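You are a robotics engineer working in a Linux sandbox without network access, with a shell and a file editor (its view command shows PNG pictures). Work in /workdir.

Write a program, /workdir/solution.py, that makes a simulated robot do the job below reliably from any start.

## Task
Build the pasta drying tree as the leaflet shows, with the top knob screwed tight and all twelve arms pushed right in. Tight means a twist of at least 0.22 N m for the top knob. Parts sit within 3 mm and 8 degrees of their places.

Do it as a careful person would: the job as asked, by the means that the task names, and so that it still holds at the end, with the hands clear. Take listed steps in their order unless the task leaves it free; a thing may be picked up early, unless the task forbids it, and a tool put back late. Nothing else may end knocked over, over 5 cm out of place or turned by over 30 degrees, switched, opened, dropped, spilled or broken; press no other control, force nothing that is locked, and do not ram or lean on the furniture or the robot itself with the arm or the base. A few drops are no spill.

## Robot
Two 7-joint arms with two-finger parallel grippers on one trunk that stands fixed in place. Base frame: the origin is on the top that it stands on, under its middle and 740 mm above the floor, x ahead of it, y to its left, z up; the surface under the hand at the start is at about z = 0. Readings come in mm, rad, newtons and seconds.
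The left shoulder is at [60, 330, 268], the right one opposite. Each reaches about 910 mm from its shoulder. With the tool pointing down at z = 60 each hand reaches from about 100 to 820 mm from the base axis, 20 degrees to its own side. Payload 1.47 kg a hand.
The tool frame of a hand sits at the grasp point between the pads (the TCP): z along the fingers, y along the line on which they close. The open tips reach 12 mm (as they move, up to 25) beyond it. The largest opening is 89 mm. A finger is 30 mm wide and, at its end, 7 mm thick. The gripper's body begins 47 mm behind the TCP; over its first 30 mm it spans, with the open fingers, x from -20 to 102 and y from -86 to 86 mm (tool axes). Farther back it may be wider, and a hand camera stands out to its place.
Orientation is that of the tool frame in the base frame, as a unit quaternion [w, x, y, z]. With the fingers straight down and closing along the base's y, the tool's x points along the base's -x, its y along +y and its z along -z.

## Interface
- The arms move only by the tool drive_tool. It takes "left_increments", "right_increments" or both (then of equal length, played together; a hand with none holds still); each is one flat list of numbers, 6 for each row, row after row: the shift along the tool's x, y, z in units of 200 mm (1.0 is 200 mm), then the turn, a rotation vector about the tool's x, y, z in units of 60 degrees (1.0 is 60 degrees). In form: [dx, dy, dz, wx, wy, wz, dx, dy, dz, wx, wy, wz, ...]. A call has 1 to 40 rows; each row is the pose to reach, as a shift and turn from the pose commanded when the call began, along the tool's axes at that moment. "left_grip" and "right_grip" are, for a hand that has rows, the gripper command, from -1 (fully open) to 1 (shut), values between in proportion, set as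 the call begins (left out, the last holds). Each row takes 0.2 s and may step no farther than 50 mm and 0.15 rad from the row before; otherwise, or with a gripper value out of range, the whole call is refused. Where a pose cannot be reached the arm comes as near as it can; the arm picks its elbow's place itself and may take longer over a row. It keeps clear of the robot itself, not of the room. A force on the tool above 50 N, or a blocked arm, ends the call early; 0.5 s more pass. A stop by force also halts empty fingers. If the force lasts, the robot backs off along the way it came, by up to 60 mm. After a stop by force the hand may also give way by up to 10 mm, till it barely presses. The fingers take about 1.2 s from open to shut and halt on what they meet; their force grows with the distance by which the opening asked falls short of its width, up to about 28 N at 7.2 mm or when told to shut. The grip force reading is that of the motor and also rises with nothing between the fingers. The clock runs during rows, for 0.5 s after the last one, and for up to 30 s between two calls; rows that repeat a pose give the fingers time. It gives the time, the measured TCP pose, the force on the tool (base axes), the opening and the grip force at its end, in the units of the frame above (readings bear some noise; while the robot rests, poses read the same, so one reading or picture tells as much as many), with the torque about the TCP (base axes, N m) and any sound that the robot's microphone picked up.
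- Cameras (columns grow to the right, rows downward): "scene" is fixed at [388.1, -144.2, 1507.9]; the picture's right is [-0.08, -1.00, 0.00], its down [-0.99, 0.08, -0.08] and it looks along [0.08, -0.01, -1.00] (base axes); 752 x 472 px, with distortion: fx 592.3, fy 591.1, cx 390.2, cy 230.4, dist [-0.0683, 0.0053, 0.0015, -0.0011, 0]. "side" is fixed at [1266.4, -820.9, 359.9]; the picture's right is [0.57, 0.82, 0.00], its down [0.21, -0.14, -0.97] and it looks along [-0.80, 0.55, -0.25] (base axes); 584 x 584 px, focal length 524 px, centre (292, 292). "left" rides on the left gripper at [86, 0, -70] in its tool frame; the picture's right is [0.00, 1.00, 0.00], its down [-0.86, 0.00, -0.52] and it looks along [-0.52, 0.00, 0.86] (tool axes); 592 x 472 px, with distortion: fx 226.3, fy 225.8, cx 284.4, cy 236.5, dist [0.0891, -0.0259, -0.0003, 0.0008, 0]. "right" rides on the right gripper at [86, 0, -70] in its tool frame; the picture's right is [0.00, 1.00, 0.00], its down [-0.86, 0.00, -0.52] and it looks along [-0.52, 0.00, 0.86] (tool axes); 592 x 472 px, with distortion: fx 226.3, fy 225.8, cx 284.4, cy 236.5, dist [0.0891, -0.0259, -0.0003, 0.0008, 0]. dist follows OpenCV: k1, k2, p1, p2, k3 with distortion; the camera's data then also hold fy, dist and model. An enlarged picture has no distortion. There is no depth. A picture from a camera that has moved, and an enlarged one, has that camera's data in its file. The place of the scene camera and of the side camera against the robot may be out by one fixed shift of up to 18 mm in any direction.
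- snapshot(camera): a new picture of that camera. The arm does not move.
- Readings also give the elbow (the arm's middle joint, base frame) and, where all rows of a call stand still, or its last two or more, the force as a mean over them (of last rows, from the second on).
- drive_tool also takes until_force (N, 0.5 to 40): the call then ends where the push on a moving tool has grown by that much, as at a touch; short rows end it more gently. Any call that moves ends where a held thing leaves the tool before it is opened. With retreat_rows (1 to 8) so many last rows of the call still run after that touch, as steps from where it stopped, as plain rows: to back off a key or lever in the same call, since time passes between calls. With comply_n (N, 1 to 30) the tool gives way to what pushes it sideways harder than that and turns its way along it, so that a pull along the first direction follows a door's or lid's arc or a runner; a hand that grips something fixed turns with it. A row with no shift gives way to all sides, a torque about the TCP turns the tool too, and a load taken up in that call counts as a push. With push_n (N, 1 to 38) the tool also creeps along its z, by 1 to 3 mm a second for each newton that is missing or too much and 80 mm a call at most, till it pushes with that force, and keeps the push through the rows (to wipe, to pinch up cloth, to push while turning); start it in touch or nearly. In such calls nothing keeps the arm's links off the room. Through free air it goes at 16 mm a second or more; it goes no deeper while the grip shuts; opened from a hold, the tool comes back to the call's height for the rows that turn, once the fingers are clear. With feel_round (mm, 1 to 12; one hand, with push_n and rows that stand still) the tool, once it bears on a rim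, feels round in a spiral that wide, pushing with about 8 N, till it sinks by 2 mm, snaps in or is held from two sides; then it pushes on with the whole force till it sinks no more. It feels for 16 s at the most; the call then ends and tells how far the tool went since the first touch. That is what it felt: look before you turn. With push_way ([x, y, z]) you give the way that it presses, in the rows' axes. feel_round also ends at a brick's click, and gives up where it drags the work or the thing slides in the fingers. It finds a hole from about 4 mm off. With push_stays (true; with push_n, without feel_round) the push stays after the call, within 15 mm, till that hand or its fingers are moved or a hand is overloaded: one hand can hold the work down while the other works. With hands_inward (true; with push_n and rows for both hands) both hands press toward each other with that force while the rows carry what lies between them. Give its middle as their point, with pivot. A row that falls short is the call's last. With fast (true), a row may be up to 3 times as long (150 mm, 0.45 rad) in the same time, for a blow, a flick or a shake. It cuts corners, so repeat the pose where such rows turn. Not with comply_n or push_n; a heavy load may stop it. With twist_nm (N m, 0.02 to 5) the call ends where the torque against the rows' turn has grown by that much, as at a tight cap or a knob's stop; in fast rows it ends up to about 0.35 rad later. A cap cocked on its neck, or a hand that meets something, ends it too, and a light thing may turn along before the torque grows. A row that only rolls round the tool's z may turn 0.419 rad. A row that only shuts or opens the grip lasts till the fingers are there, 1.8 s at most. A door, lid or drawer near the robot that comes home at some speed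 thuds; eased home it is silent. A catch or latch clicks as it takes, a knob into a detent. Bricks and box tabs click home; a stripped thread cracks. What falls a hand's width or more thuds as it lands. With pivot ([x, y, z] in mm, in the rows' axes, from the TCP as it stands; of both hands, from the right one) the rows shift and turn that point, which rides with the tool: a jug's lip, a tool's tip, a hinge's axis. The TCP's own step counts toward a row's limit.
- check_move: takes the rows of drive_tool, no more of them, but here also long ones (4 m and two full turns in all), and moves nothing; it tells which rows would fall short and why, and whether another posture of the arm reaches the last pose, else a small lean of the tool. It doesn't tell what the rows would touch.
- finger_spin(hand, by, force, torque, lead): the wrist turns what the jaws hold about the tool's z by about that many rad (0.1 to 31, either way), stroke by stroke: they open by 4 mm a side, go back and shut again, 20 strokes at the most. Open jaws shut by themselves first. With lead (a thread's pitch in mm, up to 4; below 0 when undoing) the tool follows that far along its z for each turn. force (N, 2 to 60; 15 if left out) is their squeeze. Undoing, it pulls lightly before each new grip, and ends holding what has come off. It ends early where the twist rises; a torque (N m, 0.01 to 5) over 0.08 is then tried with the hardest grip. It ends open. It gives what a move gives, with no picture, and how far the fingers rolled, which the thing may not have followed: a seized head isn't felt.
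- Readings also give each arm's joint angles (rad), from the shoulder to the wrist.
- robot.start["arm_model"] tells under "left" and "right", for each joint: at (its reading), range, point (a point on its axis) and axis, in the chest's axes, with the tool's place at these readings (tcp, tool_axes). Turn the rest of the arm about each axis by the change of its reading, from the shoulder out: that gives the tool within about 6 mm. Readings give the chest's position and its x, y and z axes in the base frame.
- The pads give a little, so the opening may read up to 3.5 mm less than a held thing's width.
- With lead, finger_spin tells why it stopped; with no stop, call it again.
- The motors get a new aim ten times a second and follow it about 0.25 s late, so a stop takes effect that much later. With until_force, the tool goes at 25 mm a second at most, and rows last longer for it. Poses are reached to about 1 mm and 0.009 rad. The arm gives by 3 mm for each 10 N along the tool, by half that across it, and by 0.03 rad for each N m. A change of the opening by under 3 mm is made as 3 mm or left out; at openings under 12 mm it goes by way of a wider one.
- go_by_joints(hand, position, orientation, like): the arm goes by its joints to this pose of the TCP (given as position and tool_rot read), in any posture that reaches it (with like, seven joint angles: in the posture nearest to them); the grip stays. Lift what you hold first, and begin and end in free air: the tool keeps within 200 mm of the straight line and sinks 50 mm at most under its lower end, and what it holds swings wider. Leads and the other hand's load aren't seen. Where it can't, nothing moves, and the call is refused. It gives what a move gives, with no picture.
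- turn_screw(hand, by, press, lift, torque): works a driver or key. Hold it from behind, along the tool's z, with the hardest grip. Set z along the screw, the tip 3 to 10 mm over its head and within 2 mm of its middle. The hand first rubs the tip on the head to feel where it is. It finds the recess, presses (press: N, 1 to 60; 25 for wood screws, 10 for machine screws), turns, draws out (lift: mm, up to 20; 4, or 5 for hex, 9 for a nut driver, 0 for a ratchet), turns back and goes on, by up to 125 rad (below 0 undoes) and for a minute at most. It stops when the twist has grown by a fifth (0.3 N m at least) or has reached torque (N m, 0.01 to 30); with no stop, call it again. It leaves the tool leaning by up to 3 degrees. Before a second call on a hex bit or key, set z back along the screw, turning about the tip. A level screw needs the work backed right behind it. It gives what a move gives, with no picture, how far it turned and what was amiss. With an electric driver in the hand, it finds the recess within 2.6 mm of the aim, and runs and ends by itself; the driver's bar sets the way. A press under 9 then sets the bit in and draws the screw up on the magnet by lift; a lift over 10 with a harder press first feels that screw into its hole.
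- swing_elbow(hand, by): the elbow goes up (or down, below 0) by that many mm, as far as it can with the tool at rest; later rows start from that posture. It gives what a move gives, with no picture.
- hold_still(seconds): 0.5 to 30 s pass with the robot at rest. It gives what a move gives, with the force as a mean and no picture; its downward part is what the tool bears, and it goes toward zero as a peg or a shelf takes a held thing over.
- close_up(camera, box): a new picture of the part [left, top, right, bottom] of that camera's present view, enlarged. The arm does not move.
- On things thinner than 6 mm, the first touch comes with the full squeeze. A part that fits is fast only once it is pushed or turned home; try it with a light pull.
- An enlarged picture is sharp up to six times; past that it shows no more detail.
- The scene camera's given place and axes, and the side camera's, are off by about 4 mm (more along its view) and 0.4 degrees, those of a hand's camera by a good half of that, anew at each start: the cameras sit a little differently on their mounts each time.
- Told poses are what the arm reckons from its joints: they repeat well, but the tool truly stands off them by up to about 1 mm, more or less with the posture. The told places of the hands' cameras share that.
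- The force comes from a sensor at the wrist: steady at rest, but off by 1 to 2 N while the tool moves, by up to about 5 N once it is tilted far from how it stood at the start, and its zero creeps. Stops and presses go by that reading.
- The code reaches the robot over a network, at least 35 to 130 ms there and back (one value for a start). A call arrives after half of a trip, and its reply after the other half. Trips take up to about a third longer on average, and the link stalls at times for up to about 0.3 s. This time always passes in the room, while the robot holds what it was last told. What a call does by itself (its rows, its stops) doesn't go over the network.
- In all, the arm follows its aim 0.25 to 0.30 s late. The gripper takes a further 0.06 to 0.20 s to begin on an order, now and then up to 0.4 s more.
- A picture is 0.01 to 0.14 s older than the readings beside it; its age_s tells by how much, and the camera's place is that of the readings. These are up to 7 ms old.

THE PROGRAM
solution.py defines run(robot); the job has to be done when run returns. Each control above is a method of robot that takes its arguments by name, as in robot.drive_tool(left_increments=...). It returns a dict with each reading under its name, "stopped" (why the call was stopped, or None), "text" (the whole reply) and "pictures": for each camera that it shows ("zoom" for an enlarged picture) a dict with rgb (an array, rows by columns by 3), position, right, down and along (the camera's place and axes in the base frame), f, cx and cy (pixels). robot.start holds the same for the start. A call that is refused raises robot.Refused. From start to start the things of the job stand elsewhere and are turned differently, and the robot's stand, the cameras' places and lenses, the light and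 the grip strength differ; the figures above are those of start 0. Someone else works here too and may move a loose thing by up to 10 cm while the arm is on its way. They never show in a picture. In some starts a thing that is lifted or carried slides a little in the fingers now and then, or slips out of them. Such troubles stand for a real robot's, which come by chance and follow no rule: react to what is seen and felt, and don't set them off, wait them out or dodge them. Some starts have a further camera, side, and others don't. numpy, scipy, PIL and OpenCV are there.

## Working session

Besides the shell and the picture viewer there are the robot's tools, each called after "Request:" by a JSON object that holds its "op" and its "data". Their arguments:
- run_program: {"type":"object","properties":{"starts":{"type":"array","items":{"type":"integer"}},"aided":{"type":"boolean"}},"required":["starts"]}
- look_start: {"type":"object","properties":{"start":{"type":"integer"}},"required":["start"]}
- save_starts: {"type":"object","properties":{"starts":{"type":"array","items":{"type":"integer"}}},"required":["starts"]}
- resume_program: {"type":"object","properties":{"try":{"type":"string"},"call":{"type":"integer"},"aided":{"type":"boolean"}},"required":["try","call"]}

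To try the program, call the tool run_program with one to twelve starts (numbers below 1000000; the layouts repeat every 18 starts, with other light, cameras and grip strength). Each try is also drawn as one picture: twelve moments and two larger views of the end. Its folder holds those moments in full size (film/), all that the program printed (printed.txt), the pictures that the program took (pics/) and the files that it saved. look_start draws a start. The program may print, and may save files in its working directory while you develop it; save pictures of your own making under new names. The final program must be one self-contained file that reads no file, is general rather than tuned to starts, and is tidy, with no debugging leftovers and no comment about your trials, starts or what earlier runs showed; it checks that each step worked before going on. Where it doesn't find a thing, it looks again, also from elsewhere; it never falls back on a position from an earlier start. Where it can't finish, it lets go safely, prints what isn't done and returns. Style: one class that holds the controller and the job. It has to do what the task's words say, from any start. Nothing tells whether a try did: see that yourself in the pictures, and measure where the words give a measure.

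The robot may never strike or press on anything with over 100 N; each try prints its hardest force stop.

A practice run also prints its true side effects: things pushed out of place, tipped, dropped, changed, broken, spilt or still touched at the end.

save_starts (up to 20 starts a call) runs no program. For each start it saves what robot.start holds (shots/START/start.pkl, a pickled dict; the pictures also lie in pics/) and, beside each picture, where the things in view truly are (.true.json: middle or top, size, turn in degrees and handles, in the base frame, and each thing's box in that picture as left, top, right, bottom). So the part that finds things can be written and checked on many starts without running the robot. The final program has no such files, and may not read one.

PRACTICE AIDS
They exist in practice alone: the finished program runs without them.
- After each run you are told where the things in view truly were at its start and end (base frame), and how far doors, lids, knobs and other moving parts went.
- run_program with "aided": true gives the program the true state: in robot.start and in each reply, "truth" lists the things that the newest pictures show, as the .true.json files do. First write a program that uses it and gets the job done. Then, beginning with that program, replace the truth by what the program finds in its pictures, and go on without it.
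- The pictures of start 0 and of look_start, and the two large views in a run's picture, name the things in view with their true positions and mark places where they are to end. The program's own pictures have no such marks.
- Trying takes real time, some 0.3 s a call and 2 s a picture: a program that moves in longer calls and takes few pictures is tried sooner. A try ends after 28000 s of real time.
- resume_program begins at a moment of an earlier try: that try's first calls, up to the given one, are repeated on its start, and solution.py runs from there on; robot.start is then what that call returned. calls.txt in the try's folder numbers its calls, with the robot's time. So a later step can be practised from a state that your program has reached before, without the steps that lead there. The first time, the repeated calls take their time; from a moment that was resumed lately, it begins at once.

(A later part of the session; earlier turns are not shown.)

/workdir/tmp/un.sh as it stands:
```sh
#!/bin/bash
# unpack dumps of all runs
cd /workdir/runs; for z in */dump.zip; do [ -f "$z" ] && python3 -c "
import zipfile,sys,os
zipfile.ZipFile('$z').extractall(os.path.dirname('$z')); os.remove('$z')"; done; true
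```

Request:
{"op": "run_program", "data": {"starts": [91,92,93,95,97,99,102,104,106,107]}}

```text
start 91: the program ran to its end; ended at 1389 s after 996 calls; force stops 0; side effects: none; picture: runs/032_start91/film.png
truly, at the start (base frame, mm): marble foot middle [229.0, -217.0, 22.0], turned -177.0 degrees; beech post middle [413.0, -304.0, 30.0], turned -4.0 degrees; noodle wand middle [359.0, -318.0, 21.0], turned -4.0 degrees; beech spacer middle [317.0, -45.0, 10.0], turned 163.0 degrees; cherry hub middle [122.0, -450.0, 14.0], turned -153.0 degrees; drying arm middle [465.0, -550.0, 22.0], turned 92.0 degrees; drying arm middle [429.0, -551.0, 22.0], turned 92.0 degrees; drying arm middle [392.0, -552.0, 22.0], turned 92.0 degrees; drying arm middle [356.0, -554.0, 22.0], turned 92.0 degrees; drying arm middle [320.0, -555.0, 22.0], turned 92.0 degrees; drying arm middle [283.0, -513.0, 22.0], turned 92.0 degrees; walnut hub middle [210.0, -658.0, 14.0], turned -162.0 degrees; drying arm middle [477.0, -22.0, 6.0], turned -94.0 degrees; drying arm middle [410.0, 65.0, 22.0], turned 90.0 degrees; drying arm middle [372.0, 65.0, 22.0], turned 90.0 degrees; drying arm middle [336.0, 65.0, 22.0], turned 90.0 degrees
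truly, at the end (base frame, mm): marble foot middle [406.0, 267.0, 22.0], turned 86.0 degrees; beech post middle [417.0, 231.0, 55.0], turned -5.0 degrees; noodle wand middle [441.0, 318.0, 108.0], turned -79.0 degrees; beech spacer middle [418.0, 320.0, 70.0], turned 32.0 degrees; cherry hub middle [418.0, 297.0, 65.0], turned -59.0 degrees; drying arm middle [358.0, -541.0, 22.0], turned -87.0 degrees; drying arm middle [430.0, -551.0, 22.0], turned 93.0 degrees; drying arm middle [336.0, 305.0, 32.0], turned 174.0 degrees; drying arm middle [344.0, 288.0, 114.0], turned -173.0 degrees; drying arm middle [322.0, -556.0, 22.0], turned 93.0 degrees; drying arm middle [284.0, -515.0, 22.0], turned 93.0 degrees; walnut hub middle [418.0, 344.0, 73.0], turned -60.0 degrees; drying arm middle [477.0, -22.0, 6.0], turned -94.0 degrees; drying arm middle [492.0, 302.0, 18.0], turned -176.0 degrees; drying arm middle [299.0, 65.0, 22.0], turned 87.0 degrees; drying arm middle [334.0, 59.0, 22.0], turned 88.0 degrees
Could not push in 10 arms: the arm is not where it was
Could not push in 8 arms: an arm did not go into its hole
Could not push in 8 arms: the tree does not look as it should
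Could not push in 8 arms: the tree does not look as it should
Could not push in 8 arms: the tree does not look as it should
Could not push in 8 arms: the tree does not look as it should
Could not push in 8 arms: the tree does not look as it should
Could not push in 8 arms: the tree does not look as it should
Could not push in 8 arms: the tree does not look as it should
Could not push in 8 arms: the tree does not look as it should
Not done: push in 8 arms

start 92: the program ran to its end; ended at 1632 s after 1017 calls; force stops 0; side effects: none; picture: runs/032_start92/film.png
truly, at the start (base frame, mm): marble foot middle [11.0, -164.0, 22.0], turned 92.0 degrees; beech post middle [266.0, -191.0, 30.0], turned -24.0 degrees; noodle wand middle [211.0, -185.0, 21.0], turned -24.0 degrees; beech spacer middle [-118.0, -41.0, 10.0], turned 116.0 degrees; cherry hub middle [252.0, -416.0, 14.0], turned -83.0 degrees; drying arm middle [311.0, -676.0, 6.0], turned 83.0 degrees; drying arm middle [270.0, -566.0, 22.0], turned 72.0 degrees; drying arm middle [235.0, -555.0, 22.0], turned 72.0 degrees; drying arm middle [201.0, -544.0, 22.0], turned 72.0 degrees; drying arm middle [166.0, -533.0, 22.0], turned 72.0 degrees; drying arm middle [84.0, -493.0, 10.0], turned 141.0 degrees; walnut hub middle [47.0, -593.0, 14.0], turned -88.0 degrees; drying arm middle [316.0, 135.0, 22.0], turned 83.0 degrees; drying arm middle [280.0, 139.0, 22.0], turned 83.0 degrees; drying arm middle [243.0, 144.0, 22.0], turned 83.0 degrees; drying arm middle [208.0, 148.0, 22.0], turned 83.0 degrees
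truly, at the end (base frame, mm): marble foot middle [261.0, 29.0, 34.0], turned 94.0 degrees; beech post middle [18.0, -160.0, 14.0], turned -58.0 degrees; noodle wand middle [211.0, -185.0, 21.0], turned -24.0 degrees; beech spacer middle [-118.0, -41.0, 10.0], turned 116.0 degrees; cherry hub middle [252.0, -416.0, 14.0], turned -83.0 degrees; drying arm middle [311.0, -676.0, 6.0], turned 83.0 degrees; drying arm middle [270.0, -566.0, 22.0], turned 72.0 degrees; drying arm middle [235.0, -555.0, 22.0], turned 72.0 degrees; drying arm middle [201.0, -544.0, 22.0], turned 72.0 degrees; drying arm middle [166.0, -533.0, 22.0], turned 72.0 degrees; drying arm middle [84.0, -493.0, 10.0], turned 141.0 degrees; walnut hub middle [47.0, -593.0, 14.0], turned -88.0 degrees; drying arm middle [300.0, 341.0, 6.0], turned -79.0 degrees; drying arm middle [180.0, -730.0, 6.0], turned -19.0 degrees; drying arm middle [110.0, -760.0, 6.0], turned -26.0 degrees; drying arm middle [9.0, -750.0, 6.0], turned -56.0 degrees
Could not stand the foot: the foot is not where it was
Could not fit the post: the tree does not look as it should
Could not stand the foot: the foot is nowhere to be seen
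Could not stand the foot: the foot is nowhere to be seen
Could not stand the foot: the foot is nowhere to be seen
Could not fit the post: the tree does not look as it should
Could not stand the foot: the foot is nowhere to be seen
Could not stand the foot: the foot is nowhere to be seen
Could not stand the foot: the foot is nowhere to be seen
Could not fit the post: the tree does not look as it should
Could not stand the foot: the foot is nowhere to be seen
Could not stand the foot: the foot is nowhere to be seen
Could not stand the foot: the foot is nowhere to be seen
Could not stand the foot: the foot is nowhere to be seen
Could not stand the foot: the foot is nowhere to be seen
Could not fit the post: the tree does not look as it should
Could not stand the foot: the foot is nowhere to be seen
Could not stand the foot: the foot is nowhere to be seen
Could not stand the foot: the foot is nowhere to be seen
Could not stand the foot: the foot is nowhere to be seen
Could not stand the foot: the foot is nowhere to be seen
Could not stand the foot: the foot is nowhere to be seen
Could not stand the foot: the foot is nowhere to be seen
Could not stand the foot: the foot is nowhere to be seen
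Not done: stand the foot; fit the post; fit the wand; fit the cherry; fit the spacer; fit the walnut; fit the knob; screw the knob tight; push in 12 arms

start 93: the program ran to its end; ended at 1931 s after 1156 calls; force stops 0; side effects: pt arm0 on the floor; picture: runs/032_start93/film.png
truly, at the start (base frame, mm): marble foot middle [367.0, -272.0, 22.0], turned -1.0 degrees; beech post middle [550.0, -91.0, 30.0], turned 34.0 degrees; noodle wand middle [515.0, -135.0, 21.0], turned 34.0 degrees; beech spacer middle [125.0, -25.0, 10.0], turned -156.0 degrees; cherry hub middle [532.0, -390.0, 14.0], turned -140.0 degrees; drying arm middle [833.0, -288.0, 10.0], turned 145.0 degrees; drying arm middle [762.0, -297.0, 22.0], turned 123.0 degrees; drying arm middle [731.0, -317.0, 22.0], turned 123.0 degrees; drying arm middle [701.0, -337.0, 22.0], turned 123.0 degrees; drying arm middle [670.0, -356.0, 22.0], turned 123.0 degrees; drying arm middle [640.0, -376.0, 22.0], turned 123.0 degrees; walnut hub middle [619.0, -522.0, 14.0], turned 2.0 degrees; drying arm middle [406.0, 121.0, 22.0], turned 133.0 degrees; drying arm middle [380.0, 97.0, 22.0], turned 133.0 degrees; drying arm middle [352.0, 72.0, 22.0], turned 133.0 degrees; drying arm middle [326.0, 47.0, 22.0], turned 133.0 degrees
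truly, at the end (base frame, mm): marble foot middle [366.0, -271.0, 22.0], turned 56.0 degrees; beech post middle [366.0, -271.0, 157.0], turned 176.0 degrees; noodle wand middle [422.0, -244.0, 108.0], turned 135.0 degrees; beech spacer middle [367.0, -271.0, 247.0], turned 167.0 degrees; cherry hub middle [366.0, -271.0, 223.0], turned -62.0 degrees; drying arm middle [857.0, 9.0, -734.0], turned 89.0 degrees; drying arm middle [442.0, -316.0, 269.0], turned -31.0 degrees; drying arm middle [364.0, -359.0, 271.0], turned -91.0 degrees; drying arm middle [413.0, -196.0, 222.0], turned 58.0 degrees; drying arm middle [408.0, -349.0, 221.0], turned -62.0 degrees; drying arm middle [454.0, -274.0, 221.0], turned -2.0 degrees; walnut hub middle [366.0, -271.0, 271.0], turned 119.0 degrees; drying arm middle [291.0, -226.0, 271.0], turned 149.0 degrees; drying arm middle [378.0, 94.0, 22.0], turned 133.0 degrees; drying arm middle [320.0, -346.0, 221.0], turned -122.0 degrees; drying arm middle [368.0, -183.0, 272.0], turned 89.0 degrees
Could not fit the spacer: the left hand did not get hold of the spacer
Could not push in 12 arms: the arm is not where it was
Could not push in 6 arms: the arm is not in the left hand as it should be
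Could not push in 2 arms: the right hand found no way
Could not push in 2 arms: the right hand found no way
Could not push in 2 arms: the right hand found no way
Could not push in 2 arms: the right hand found no way
Could not push in 2 arms: the right hand found no way
Could not push in 2 arms: the right hand found no way
Could not push in 2 arms: the right hand found no way
Could not push in 2 arms: the right hand found no way
Could not push in 2 arms: the right hand found no way
Not done: push in 2 arms

start 95: the program ran to its end; ended at 3765 s after 3165 calls; force stops 0; side effects: none; picture: runs/032_start95/film.png
truly, at the start (base frame, mm): marble foot middle [337.0, -345.0, 22.0], turned -139.0 degrees; beech post middle [539.0, -73.0, 30.0], turned 45.0 degrees; noodle wand middle [514.0, -123.0, 21.0], turned 45.0 degrees; beech spacer middle [417.0, -237.0, 10.0], turned -53.0 degrees; cherry hub middle [551.0, -269.0, 14.0], turned 58.0 degrees; drying arm middle [785.0, -296.0, 22.0], turned 135.0 degrees; drying arm middle [760.0, -322.0, 22.0], turned 135.0 degrees; drying arm middle [734.0, -348.0, 22.0], turned 135.0 degrees; drying arm middle [708.0, -374.0, 22.0], turned 135.0 degrees; drying arm middle [683.0, -399.0, 22.0], turned 135.0 degrees; drying arm middle [657.0, -425.0, 22.0], turned 135.0 degrees; walnut hub middle [594.0, -567.0, 14.0], turned 34.0 degrees; drying arm middle [326.0, 202.0, 6.0], turned -23.0 degrees; drying arm middle [314.0, 123.0, 22.0], turned 135.0 degrees; drying arm middle [288.0, 97.0, 22.0], turned 135.0 degrees; drying arm middle [263.0, 72.0, 22.0], turned 135.0 degrees
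truly, at the end (base frame, mm): marble foot middle [322.0, -138.0, 22.0], turned 117.0 degrees; beech post middle [322.0, -138.0, 157.0], turned 174.0 degrees; noodle wand middle [326.0, -76.0, 108.0], turned -42.0 degrees; beech spacer middle [323.0, -137.0, 247.0], turned -179.0 degrees; cherry hub middle [322.0, -138.0, 223.0], turned -67.0 degrees; drying arm middle [785.0, -298.0, 22.0], turned 134.0 degrees; drying arm middle [312.0, -225.0, 269.0], turned -97.0 degrees; drying arm middle [357.0, -219.0, 221.0], turned -66.0 degrees; drying arm middle [270.0, -209.0, 221.0], turned -126.0 degrees; drying arm middle [660.0, -428.0, 22.0], turned 135.0 degrees; drying arm middle [235.0, -128.0, 221.0], turned 173.0 degrees; walnut hub middle [322.0, -138.0, 271.0], turned -67.0 degrees; drying arm middle [317.0, 125.0, 22.0], turned -45.0 degrees; drying arm middle [333.0, -50.0, 268.0], turned 83.0 degrees; drying arm middle [288.0, -57.0, 221.0], turned 113.0 degrees; drying arm middle [375.0, -67.0, 220.0], turned 53.0 degrees
Could not stand the foot: the right hand did not get hold of the foot
Could not push in 10 arms: the arm is not in the right hand as it should be
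Could not push in 4 arms: an arm did not go into its hole
Could not push in 4 arms: an arm did not go into its hole
Could not push in 4 arms: an arm did not go into its hole
Could not push in 4 arms: an arm did not go into its hole
Could not push in 4 arms: an arm did not go into its hole
Could not push in 4 arms: an arm did not go into its hole
Could not push in 4 arms: an arm did not go into its hole
Could not push in 4 arms: an arm did not go into its hole
Could not push in 4 arms: an arm did not go into its hole
Not done: push in 4 arms

start 97: the program ran to its end; ended at 1412 s after 994 calls; force stops 0; side effects: none; picture: runs/032_start97/film.png
truly, at the start (base frame, mm): marble foot middle [330.0, -315.0, 22.0], turned -53.0 degrees; beech post middle [422.0, -102.0, 30.0], turned 35.0 degrees; noodle wand middle [389.0, -146.0, 21.0], turned 35.0 degrees; beech spacer middle [250.0, -83.0, 10.0], turned -44.0 degrees; cherry hub middle [431.0, -461.0, 14.0], turned 122.0 degrees; drying arm middle [705.0, -369.0, 22.0], turned 118.0 degrees; drying arm middle [674.0, -386.0, 22.0], turned 118.0 degrees; drying arm middle [641.0, -403.0, 22.0], turned 118.0 degrees; drying arm middle [609.0, -420.0, 22.0], turned 118.0 degrees; drying arm middle [577.0, -437.0, 22.0], turned 118.0 degrees; drying arm middle [546.0, -454.0, 22.0], turned 118.0 degrees; walnut hub middle [551.0, -280.0, 14.0], turned 179.0 degrees; drying arm middle [301.0, 127.0, 22.0], turned 124.0 degrees; drying arm middle [271.0, 107.0, 22.0], turned 124.0 degrees; drying arm middle [240.0, 87.0, 22.0], turned 124.0 degrees; drying arm middle [210.0, 67.0, 22.0], turned 124.0 degrees
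truly, at the end (base frame, mm): marble foot middle [379.0, -309.0, 22.0], turned 121.0 degrees; beech post middle [379.0, -309.0, 157.0], turned 122.0 degrees; noodle wand middle [378.0, -247.0, 108.0], turned -67.0 degrees; beech spacer middle [378.0, -310.0, 247.0], turned 108.0 degrees; cherry hub middle [379.0, -309.0, 223.0], turned -58.0 degrees; drying arm middle [383.0, -397.0, 270.0], turned -87.0 degrees; drying arm middle [457.0, -350.0, 269.0], turned 152.0 degrees; drying arm middle [453.0, -262.0, 269.0], turned -147.0 degrees; drying arm middle [467.0, -306.0, 222.0], turned -178.0 degrees; drying arm middle [420.0, -232.0, 222.0], turned -118.0 degrees; drying arm middle [331.0, -235.0, 221.0], turned -57.0 degrees; walnut hub middle [379.0, -309.0, 271.0], turned -57.0 degrees; drying arm middle [338.0, -387.0, 222.0], turned 62.0 degrees; drying arm middle [301.0, -269.0, 271.0], turned -27.0 degrees; drying arm middle [426.0, -384.0, 221.0], turned 122.0 degrees; drying arm middle [291.0, -313.0, 221.0], turned 2.0 degrees
The tree is built.

start 99: the program ran to its end; ended at 1653 s after 1229 calls; force stops 0; side effects: none; picture: runs/032_start99/film.png
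truly, at the start (base frame, mm): marble foot middle [57.0, -164.0, 22.0], turned -6.0 degrees; beech post middle [344.0, -23.0, 30.0], turned -7.0 degrees; noodle wand middle [290.0, -34.0, 21.0], turned -7.0 degrees; beech spacer middle [194.0, 60.0, 10.0], turned -119.0 degrees; cherry hub middle [204.0, -85.0, 14.0], turned -8.0 degrees; drying arm middle [407.0, -488.0, 22.0], turned 73.0 degrees; drying arm middle [373.0, -477.0, 22.0], turned 73.0 degrees; drying arm middle [337.0, -466.0, 22.0], turned 73.0 degrees; drying arm middle [303.0, -456.0, 22.0], turned 73.0 degrees; drying arm middle [269.0, -445.0, 22.0], turned 73.0 degrees; drying arm middle [171.0, -408.0, 6.0], turned -102.0 degrees; walnut hub middle [279.0, -244.0, 14.0], turned -54.0 degrees; drying arm middle [438.0, 228.0, 6.0], turned 101.0 degrees; drying arm middle [360.0, 215.0, 22.0], turned 90.0 degrees; drying arm middle [323.0, 215.0, 22.0], turned 90.0 degrees; drying arm middle [287.0, 215.0, 22.0], turned 90.0 degrees
truly, at the end (base frame, mm): marble foot middle [359.0, -260.0, 22.0], turned -177.0 degrees; beech post middle [359.0, -260.0, 157.0], turned 121.0 degrees; noodle wand middle [304.0, -232.0, 108.0], turned -98.0 degrees; beech spacer middle [360.0, -260.0, 247.0], turned 3.0 degrees; cherry hub middle [359.0, -260.0, 223.0], turned 119.0 degrees; drying arm middle [435.0, -214.0, 269.0], turned -149.0 degrees; drying arm middle [436.0, -302.0, 271.0], turned 151.0 degrees; drying arm middle [405.0, -184.0, 221.0], turned -121.0 degrees; drying arm middle [316.0, -183.0, 221.0], turned -61.0 degrees; drying arm middle [447.0, -261.0, 221.0], turned 179.0 degrees; drying arm middle [357.0, -171.0, 272.0], turned 92.0 degrees; walnut hub middle [359.0, -260.0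, 271.0], turned 61.0 degrees; drying arm middle [282.0, -217.0, 269.0], turned 151.0 degrees; drying arm middle [402.0, -336.0, 221.0], turned -61.0 degrees; drying arm middle [361.0, -348.0, 271.0], turned 91.0 degrees; drying arm middle [314.0, -335.0, 221.0], turned 59.0 degrees
Could not fit the cherry: the cherry does not go in
Could not fit the walnut: the walnut is not where it was
Could not push in 4 arms: the arm is not where it was
Could not push in 4 arms: the right hand did not get hold of the arm
The tree is built.

start 102: the program ran to its end; ended at 1661 s after 1172 calls; force stops 0; side effects: none; picture: runs/032_start102/film.png
truly, at the start (base frame, mm): marble foot middle [353.0, -303.0, 22.0], turned -66.0 degrees; beech post middle [551.0, -92.0, 30.0], turned 39.0 degrees; noodle wand middle [521.0, -139.0, 21.0], turned 39.0 degrees; beech spacer middle [402.0, -65.0, 10.0], turned -24.0 degrees; cherry hub middle [525.0, -379.0, 14.0], turned -145.0 degrees; drying arm middle [805.0, -262.0, 6.0], turned 131.0 degrees; drying arm middle [760.0, -372.0, 22.0], turned 134.0 degrees; drying arm middle [733.0, -398.0, 22.0], turned 134.0 degrees; drying arm middle [707.0, -423.0, 22.0], turned 134.0 degrees; drying arm middle [682.0, -448.0, 22.0], turned 134.0 degrees; drying arm middle [656.0, -473.0, 22.0], turned 134.0 degrees; walnut hub middle [584.0, -522.0, 14.0], turned -37.0 degrees; drying arm middle [259.0, 68.0, 22.0], turned 135.0 degrees; drying arm middle [233.0, 43.0, 22.0], turned 135.0 degrees; drying arm middle [207.0, 17.0, 22.0], turned 135.0 degrees; drying arm middle [181.0, -8.0, 22.0], turned 135.0 degrees
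truly, at the end (base frame, mm): marble foot middle [380.0, -249.0, 22.0], turned 1.0 degrees; beech post middle [380.0, -249.0, 157.0], turned -177.0 degrees; noodle wand middle [434.0, -279.0, 108.0], turned 172.0 degrees; beech spacer middle [381.0, -248.0, 247.0], turned 65.0 degrees; cherry hub middle [380.0, -249.0, 223.0], turned -59.0 degrees; drying arm middle [381.0, -337.0, 268.0], turned -89.0 degrees; drying arm middle [335.0, -173.0, 222.0], turned 121.0 degrees; drying arm middle [304.0, -293.0, 269.0], turned -150.0 degrees; drying arm middle [304.0, -205.0, 270.0], turned 150.0 degrees; drying arm middle [423.0, -172.0, 221.0], turned 61.0 degrees; drying arm middle [468.0, -247.0, 221.0], turned 1.0 degrees; walnut hub middle [380.0, -249.0, 271.0], turned 60.0 degrees; drying arm middle [338.0, -326.0, 221.0], turned 62.0 degrees; drying arm middle [426.0, -324.0, 221.0], turned 121.0 degrees; drying arm middle [292.0, -251.0, 221.0], turned 2.0 degrees; drying arm middle [456.0, -293.0, 270.0], turned -30.0 degrees
Could not push in 2 arms: the arm is not where it was
The tree is built.

start 104: the program ran to its end; ended at 2025 s after 1551 calls; force stops 0; side effects: none; picture: runs/032_start104/film.png
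truly, at the start (base frame, mm): marble foot middle [377.0, -291.0, 22.0], turned -46.0 degrees; beech post middle [497.0, -100.0, 30.0], turned 33.0 degrees; noodle wand middle [463.0, -143.0, 21.0], turned 33.0 degrees; beech spacer middle [301.0, -81.0, 10.0], turned -43.0 degrees; cherry hub middle [490.0, -489.0, 14.0], turned 68.0 degrees; drying arm middle [778.0, -360.0, 22.0], turned 130.0 degrees; drying arm middle [750.0, -383.0, 22.0], turned 130.0 degrees; drying arm middle [722.0, -407.0, 22.0], turned 130.0 degrees; drying arm middle [694.0, -430.0, 22.0], turned 130.0 degrees; drying arm middle [666.0, -453.0, 22.0], turned 130.0 degrees; drying arm middle [594.0, -417.0, 18.0], turned 124.0 degrees; walnut hub middle [675.0, -229.0, 14.0], turned 42.0 degrees; drying arm middle [382.0, 108.0, 6.0], turned 101.0 degrees; drying arm middle [305.0, 132.0, 22.0], turned 115.0 degrees; drying arm middle [271.0, 116.0, 22.0], turned 115.0 degrees; drying arm middle [238.0, 101.0, 22.0], turned 115.0 degrees
truly, at the end (base frame, mm): marble foot middle [370.0, -284.0, 22.0], turned -77.0 degrees; beech post middle [370.0, -285.0, 157.0], turned 103.0 degrees; noodle wand middle [352.0, -344.0, 108.0], turned 95.0 degrees; beech spacer middle [370.0, -285.0, 247.0], turned -149.0 degrees; cherry hub middle [371.0, -285.0, 223.0], turned 104.0 degrees; drying arm middle [392.0, -199.0, 269.0], turned 76.0 degrees; drying arm middle [433.0, -223.0, 221.0], turned 45.0 degrees; drying arm middle [455.0, -308.0, 221.0], turned -16.0 degrees; drying arm middle [392.0, -370.0, 221.0], turned -76.0 degrees; drying arm middle [434.0, -346.0, 268.0], turned -44.0 degrees; drying arm middle [286.0, -261.0, 220.0], turned -16.0 degrees; walnut hub middle [370.0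, -285.0, 271.0], turned -14.0 degrees; drying arm middle [349.0, -370.0, 268.0], turned 76.0 degrees; drying arm middle [349.0, -199.0, 221.0], turned -76.0 degrees; drying arm middle [307.0, -346.0, 220.0], turned 44.0 degrees; drying arm middle [285.0, -308.0, 270.0], turned 15.0 degrees
Could not fit the cherry: the right hand did not get hold of the cherry
Could not push in 12 arms: the arm is not in the right hand as it should be
Could not push in 2 arms: an arm did not go into its hole
Could not push in 2 arms: two arms are not right in
The tree is built.

start 106: the program ran to its end; ended at 1496 s after 1119 calls; force stops 0; side effects: none; picture: runs/032_start106/film.png
truly, at the start (base frame, mm): marble foot middle [331.0, -283.0, 22.0], turned -75.0 degrees; beech post middle [492.0, -56.0, 30.0], turned 39.0 degrees; noodle wand middle [462.0, -103.0, 21.0], turned 39.0 degrees; beech spacer middle [66.0, -93.0, 10.0], turned 148.0 degrees; cherry hub middle [536.0, -237.0, 14.0], turned 91.0 degrees; drying arm middle [745.0, -407.0, 22.0], turned 143.0 degrees; drying arm middle [724.0, -436.0, 22.0], turned 143.0 degrees; drying arm middle [701.0, -465.0, 22.0], turned 143.0 degrees; drying arm middle [679.0, -494.0, 22.0], turned 143.0 degrees; drying arm middle [658.0, -523.0, 22.0], turned 143.0 degrees; drying arm middle [636.0, -551.0, 22.0], turned 143.0 degrees; walnut hub middle [503.0, -348.0, 14.0], turned -47.0 degrees; drying arm middle [296.0, 155.0, 22.0], turned 132.0 degrees; drying arm middle [269.0, 131.0, 22.0], turned 132.0 degrees; drying arm middle [241.0, 106.0, 22.0], turned 132.0 degrees; drying arm middle [214.0, 82.0, 22.0], turned 132.0 degrees
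truly, at the end (base frame, mm): marble foot middle [389.0, -261.0, 22.0], turned -2.0 degrees; beech post middle [388.0, -261.0, 157.0], turned 179.0 degrees; noodle wand middle [441.0, -295.0, 108.0], turned -160.0 degrees; beech spacer middle [388.0, -262.0, 247.0], turned -57.0 degrees; cherry hub middle [388.0, -262.0, 223.0], turned 59.0 degrees; drying arm middle [384.0, -349.0, 270.0], turned -93.0 degrees; drying arm middle [314.0, -214.0, 269.0], turned 147.0 degrees; drying arm middle [434.0, -187.0, 221.0], turned 58.0 degrees; drying arm middle [476.0, -264.0, 221.0], turned -2.0 degrees; drying arm middle [346.0, -184.0, 221.0], turned 119.0 degrees; drying arm middle [310.0, -302.0, 271.0], turned -153.0 degrees; walnut hub middle [388.0, -261.0, 271.0], turned -3.0 degrees; drying arm middle [431.0, -339.0, 221.0], turned 119.0 degrees; drying arm middle [462.0, -309.0, 269.0], turned 147.0 degrees; drying arm middle [392.0, -174.0, 271.0], turned -92.0 degrees; drying arm middle [300.0, -260.0, 221.0], turned -1.0 degrees
Could not stand the foot: the right hand did not get hold of the foot
The tree is built.

start 107: the program ran to its end; ended at 1868 s after 1280 calls; force stops 0; side effects: none; picture: runs/032_start107/film.png
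truly, at the start (base frame, mm): marble foot middle [155.0, -202.0, 22.0], turned -52.0 degrees; beech post middle [438.0, -64.0, 30.0], turned 57.0 degrees; noodle wand middle [424.0, -118.0, 21.0], turned 57.0 degrees; beech spacer middle [99.0, 2.0, 10.0], turned -131.0 degrees; cherry hub middle [354.0, -269.0, 14.0], turned -122.0 degrees; drying arm middle [626.0, -233.0, 22.0], turned 166.0 degrees; drying arm middle [618.0, -268.0, 22.0], turned 166.0 degrees; drying arm middle [609.0, -304.0, 22.0], turned 166.0 degrees; drying arm middle [601.0, -339.0, 22.0], turned 166.0 degrees; drying arm middle [592.0, -374.0, 22.0], turned 166.0 degrees; drying arm middle [456.0, -388.0, 6.0], turned 138.0 degrees; walnut hub middle [426.0, -493.0, 14.0], turned -173.0 degrees; drying arm middle [262.0, 225.0, 6.0], turned -51.0 degrees; drying arm middle [172.0, 208.0, 22.0], turned 133.0 degrees; drying arm middle [144.0, 183.0, 22.0], turned 133.0 degrees; drying arm middle [118.0, 159.0, 22.0], turned 133.0 degrees
truly, at the end (base frame, mm): marble foot middle [228.0, -60.0, 22.0], turned -21.0 degrees; beech post middle [228.0, -60.0, 157.0], turned -139.0 degrees; noodle wand middle [267.0, -108.0, 108.0], turned -179.0 degrees; beech spacer middle [228.0, -61.0, 247.0], turned -94.0 degrees; cherry hub middle [228.0, -60.0, 223.0], turned 39.0 degrees; drying arm middle [160.0, -116.0, 221.0], turned -141.0 degrees; drying arm middle [282.0, -129.0, 270.0], turned -52.0 degrees; drying arm middle [196.0, -142.0, 270.0], turned -111.0 degrees; drying arm middle [141.0, -73.0, 270.0], turned -172.0 degrees; drying arm middle [146.0, -29.0, 221.0], turned 159.0 degrees; drying arm middle [214.0, 27.0, 221.0], turned 99.0 degrees; walnut hub middle [228.0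, -60.0, 271.0], turned 38.0 degrees; drying arm middle [315.0, -47.0, 270.0], turned -171.0 degrees; drying arm middle [173.0, 9.0, 271.0], turned 128.0 degrees; drying arm middle [310.0, -92.0, 221.0], turned -21.0 degrees; drying arm middle [260.0, 22.0, 270.0], turned 69.0 degrees
Could not stand the foot: the foot is not in the left hand as it should be
The tree is built.
```

```bash
cd /workdir; bash tmp/un.sh >/dev/null 2>&1; for d in runs/032_*; do echo $d $(tail -1 $d/log.txt); done
```

```text
runs/032_start102 1167 1661 end cpu 89 real 2658
runs/032_start104 1550 2025 end cpu 59 real 3801
runs/032_start106 1115 1496 end cpu 55 real 2481
runs/032_start107 1271 1868 end cpu 107 real 2805
runs/032_start91 995 1389 end cpu 88 real 2336
runs/032_start92 1007 1632 end cpu 441 real 2205
runs/032_start93 1152 1931 end cpu 555 real 3069
runs/032_start95 3142 3765 end cpu 91 real 8259
runs/032_start97 992 1412 end cpu 74 real 2272
runs/032_start99 1225 1653 end cpu 88 real 2657
```

View /workdir/runs/032_start91/film.png

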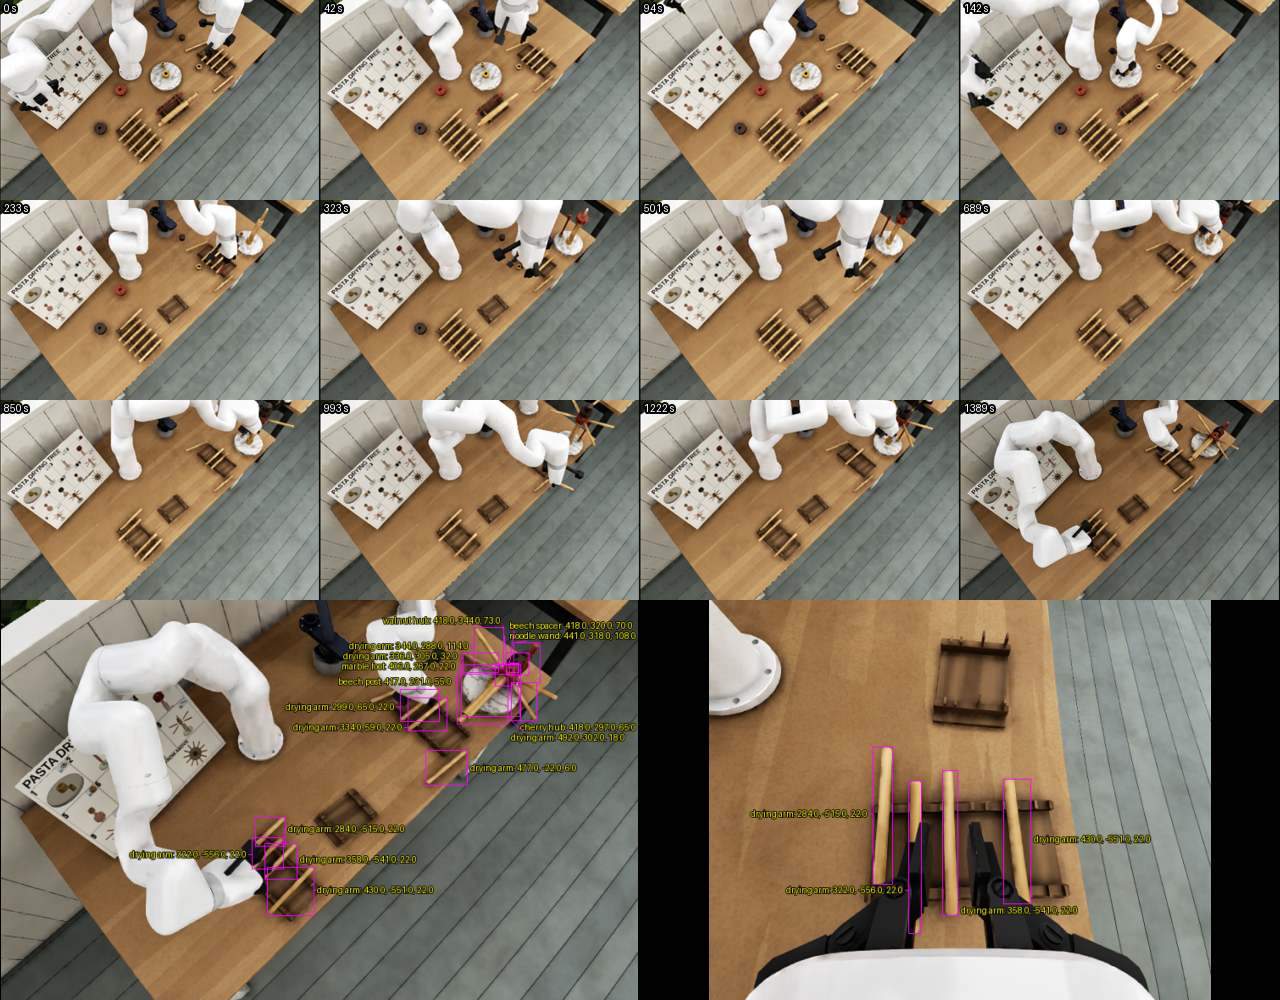

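```bash
cd /workdir; grep -n "Could not" runs/032_start91/log.txt | head -3; n=$(grep -n "did not go into" runs/032_start91/log.txt | head -1 | cut -d: -f1); head -n $((n+14)) runs/032_start91/log.txt | grep -v -E "^[0-9]+ [0-9]+     " | tail -70 | cut -c1-220
```

```text
229:Could not push in 10 arms: the arm is not where it was
644:Could not push in 8 arms: an arm did not go into its hole
651:Could not push in 8 arms: the tree does not look as it should
493 802   ! drive_tool stopped in row 13 (right hand): the force on the tool changed by as much as was asked
495 805 take right arm [ 1.57 -0.54 -2.09] 12.0
497 808 face 5 0.85
509 829   hold left arm 0.86 0.93 [ 0.69 -0.03  0.6  -0.02 -1.34 -0.  ] tip [-0.64 -0.01  2.24] 
510 829   hold right arm 0.85 0.96 [ 1.2  -0.05 -0.15  0.28 -1.22  0.  ] tip [-0.03 -0.33  1.32] 
510 829   locate left [ 1.09  0.1  -0.32] [-0.42 -0.32  0.06] [0.91 0.89 0.4  0.86]
510 829   locate right [ 0.6   1.23 -0.15] [-0.15 -0.13  0.52] [0.91 1.   0.42 0.85]
510 829   locate left [-0.11  0.03 -0.2 ] [-0.49 -0.32  0.07] [0.93 0.86]
510 829   locate right [ 0.09 -0.02 -0.25] [-0.18 -0.06 -0.09] [0.9  0.85]
517 838 tap 0 0 ['left', 'right'] 58.0 50.52
528 850 entered [] 44.67 [18.  17.8]
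558 879   locate left [ 0.1  -0.61 -0.62] [-0.2  -0.25 -0.83] [0.86 1.   0.92]
558 879 inspect left [14.54  0.43  1.22] [0.96 0.82 0.81 0.8 ]
558 879   locate right [-0.1   0.52 -0.14] [ 0.47 -0.11 -1.35] [0.85 0.1  0.88]
558 879 inspect right [15.54 -1.42  2.93] [0.88 0.8  0.88 0.89]
577 901 pressed [10.29 11.32] 21.61 [38.01 37.7 ]
587 912 == push in 8 arms cpu 74 real 1224 mem 345
587 912 turn -60.0 left 0.41
592 919   locate left [-0.39 -0.83 -0.51] [-0.   -0.27 -0.48] [0.84 0.99 0.39 1.   0.79]
596 928   torque [-0.02, -0.04, 0.38] [-0.2 -0.4  0.5]
597 929   torque [-0.01, -0.02, -0.16] [-0.1  0.1  0.6]
600 933   locate left [-0.17 -0.39 -0.28] [ 0.03 -0.31 -0.49] [0.89 0.98 0.36 1.   0.9 ]
600 933 pair 7 -93 0.72
600 933 choose_arm left -3.75 ('left', array([333.25,  58.12,   6.  ]), True)
606 941 measure arm [336.46  64.76  21.78] [89.62 -0.89] [0.86, 0.5, 0.99] (0.99, 21.8, -0.9) True
606 941 choose_arm left -4.58 ('left', array([373.2 ,  64.62,  21.59]), False)
613 951 measure arm [371.93  63.92  22.  ] [89.63  0.  ] [0.91, 0.51] (0.94, 21.6, 0.2) True
616 958 take left arm [ 0.04  0.13 -0.9 ] 11.7
618 960 choose_arm right 2.06 ('right', array([ 466.98, -547.66,   22.  ]), False)
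623 967 measure arm [ 465.54 -548.49   22.  ] [92.8  0. ] [0.98, 0.55] (0.99, 21.8, 0.2) True
626 973 take right arm [ 0.45 -0.59 -1.36] 12.0
628 976 face 7 1.99
641 997   hold left arm 0.8 0.89 [ 0.76 -0.05  0.84  0.43 -1.07 -0.  ] tip [-0.39 -0.52  2.33] 
642 997   hold right arm 0.89 0.91 [ 1.07 -0.08  0.07  0.29 -0.84 -0.  ] tip [ 0.15 -0.39  1.24] 
642 997   locate left [ 0.56  0.31 -0.15] [-0.17 -0.56  0.4 ] [0.94 0.4  0.29 1.   0.9  0.8 ]
642 997   locate right [-0.78  1.24 -0.02] [-0.37 -0.25  0.24] [0.95 1.   0.71 0.6  0.89 0.89]
642 997   locate left [-0.05  0.04 -0.01] [-0.09 -0.5   0.12] [0.93 0.8 ]
642 997   locate right [-0.06 -0.01 -0.01] [-0.42 -0.07  0.29] [0.93 0.89]
649 1006 tap 0 0 ['left', 'right'] 58.0 52.58
664 1021 entered ['left', 'right'] 51.95 [17.94 17.35]
670 1028 tap 0 2.3 ['left', 'right'] 52.75 58.0
679 1037 tap 0 -2.3 ['left', 'right'] 52.75 51.04
695 1054 tap 2 1.2 ['left', 'right'] 52.75 50.98
718 1078 tap -2 1.2 ['left', 'right'] 52.75 51.12
746 1108 tap 0 4.6 ['left', 'right'] 52.75 50.99
764 1126 tap 2 -1.2 ['left', 'right'] 52.75 51.05
785 1148 tap -2 -1.2 ['left', 'right'] 52.75 51.32
802 1166 tap 2 3.5 ['left', 'right'] 52.75 51.28
820 1186 tap -2 3.5 ['left', 'right'] 52.75 51.3
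841 1208 tap 0 -4.6 ['left', 'right'] 52.75 51.51
869 1237 tap 2 -3.5 ['left', 'right'] 52.75 51.78
883 1252 tap -2 -3.5 ['left', 'right'] 52.75 51.36
894 1264 tap 0 6.9 ['left', 'right'] 52.75 51.75
907 1278 tap 4 0 ['left', 'right'] 52.75 51.57
920 1292 tap -4 0 ['left', 'right'] 52.75 51.15
Could not push in 8 arms: an arm did not go into its hole
924 1297 == push in 8 arms cpu 78 real 2199 mem 345
924 1297 pair 7 -92 0.71
924 1297 face 7 1.63
929 1303   hold left arm 0.86 0.93 [ 0.51  0.12  1.3   0.27 -1.05 -0.  ] tip [-0.61 -0.18  2.76] 
930 1303   hold right arm 0.56 0.92 [ -4.38  -0.04  -0.58   0.22 -12.67  -0.  ] tip [-19.94  -0.32  15.5 ] SLID
930 1303   locate left [ 0.33 -0.2  -0.  ] [-0.65  0.33  3.88] [0.39 0.   0.32 0.43 0.4  0.86]
Could not push in 8 arms: the tree does not look as it should
930 1303 == push in 8 arms cpu 79 real 2216 mem 345
930 1303 ease [30.  30.   7.   0.8  0.8  0.5  0.7  6.8 30.  30.  30. ]
930 1303 pair 7 -92 0.5
930 1303 face 7 1.45
934 1310   ! go_by_joints heard: thud
936 1311   hold left arm 0.86 0.88 [ 0.79  0.14  1.16  0.22 -0.86 -0.  ] tip [-0.13 -0.1   2.35] 
937 1311   hold right arm 0.41 0.72 [-7.32  1.68 -2.34  1.64 -2.79 -0.  ] tip [-11.16  -0.58   0.45] SLID
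```

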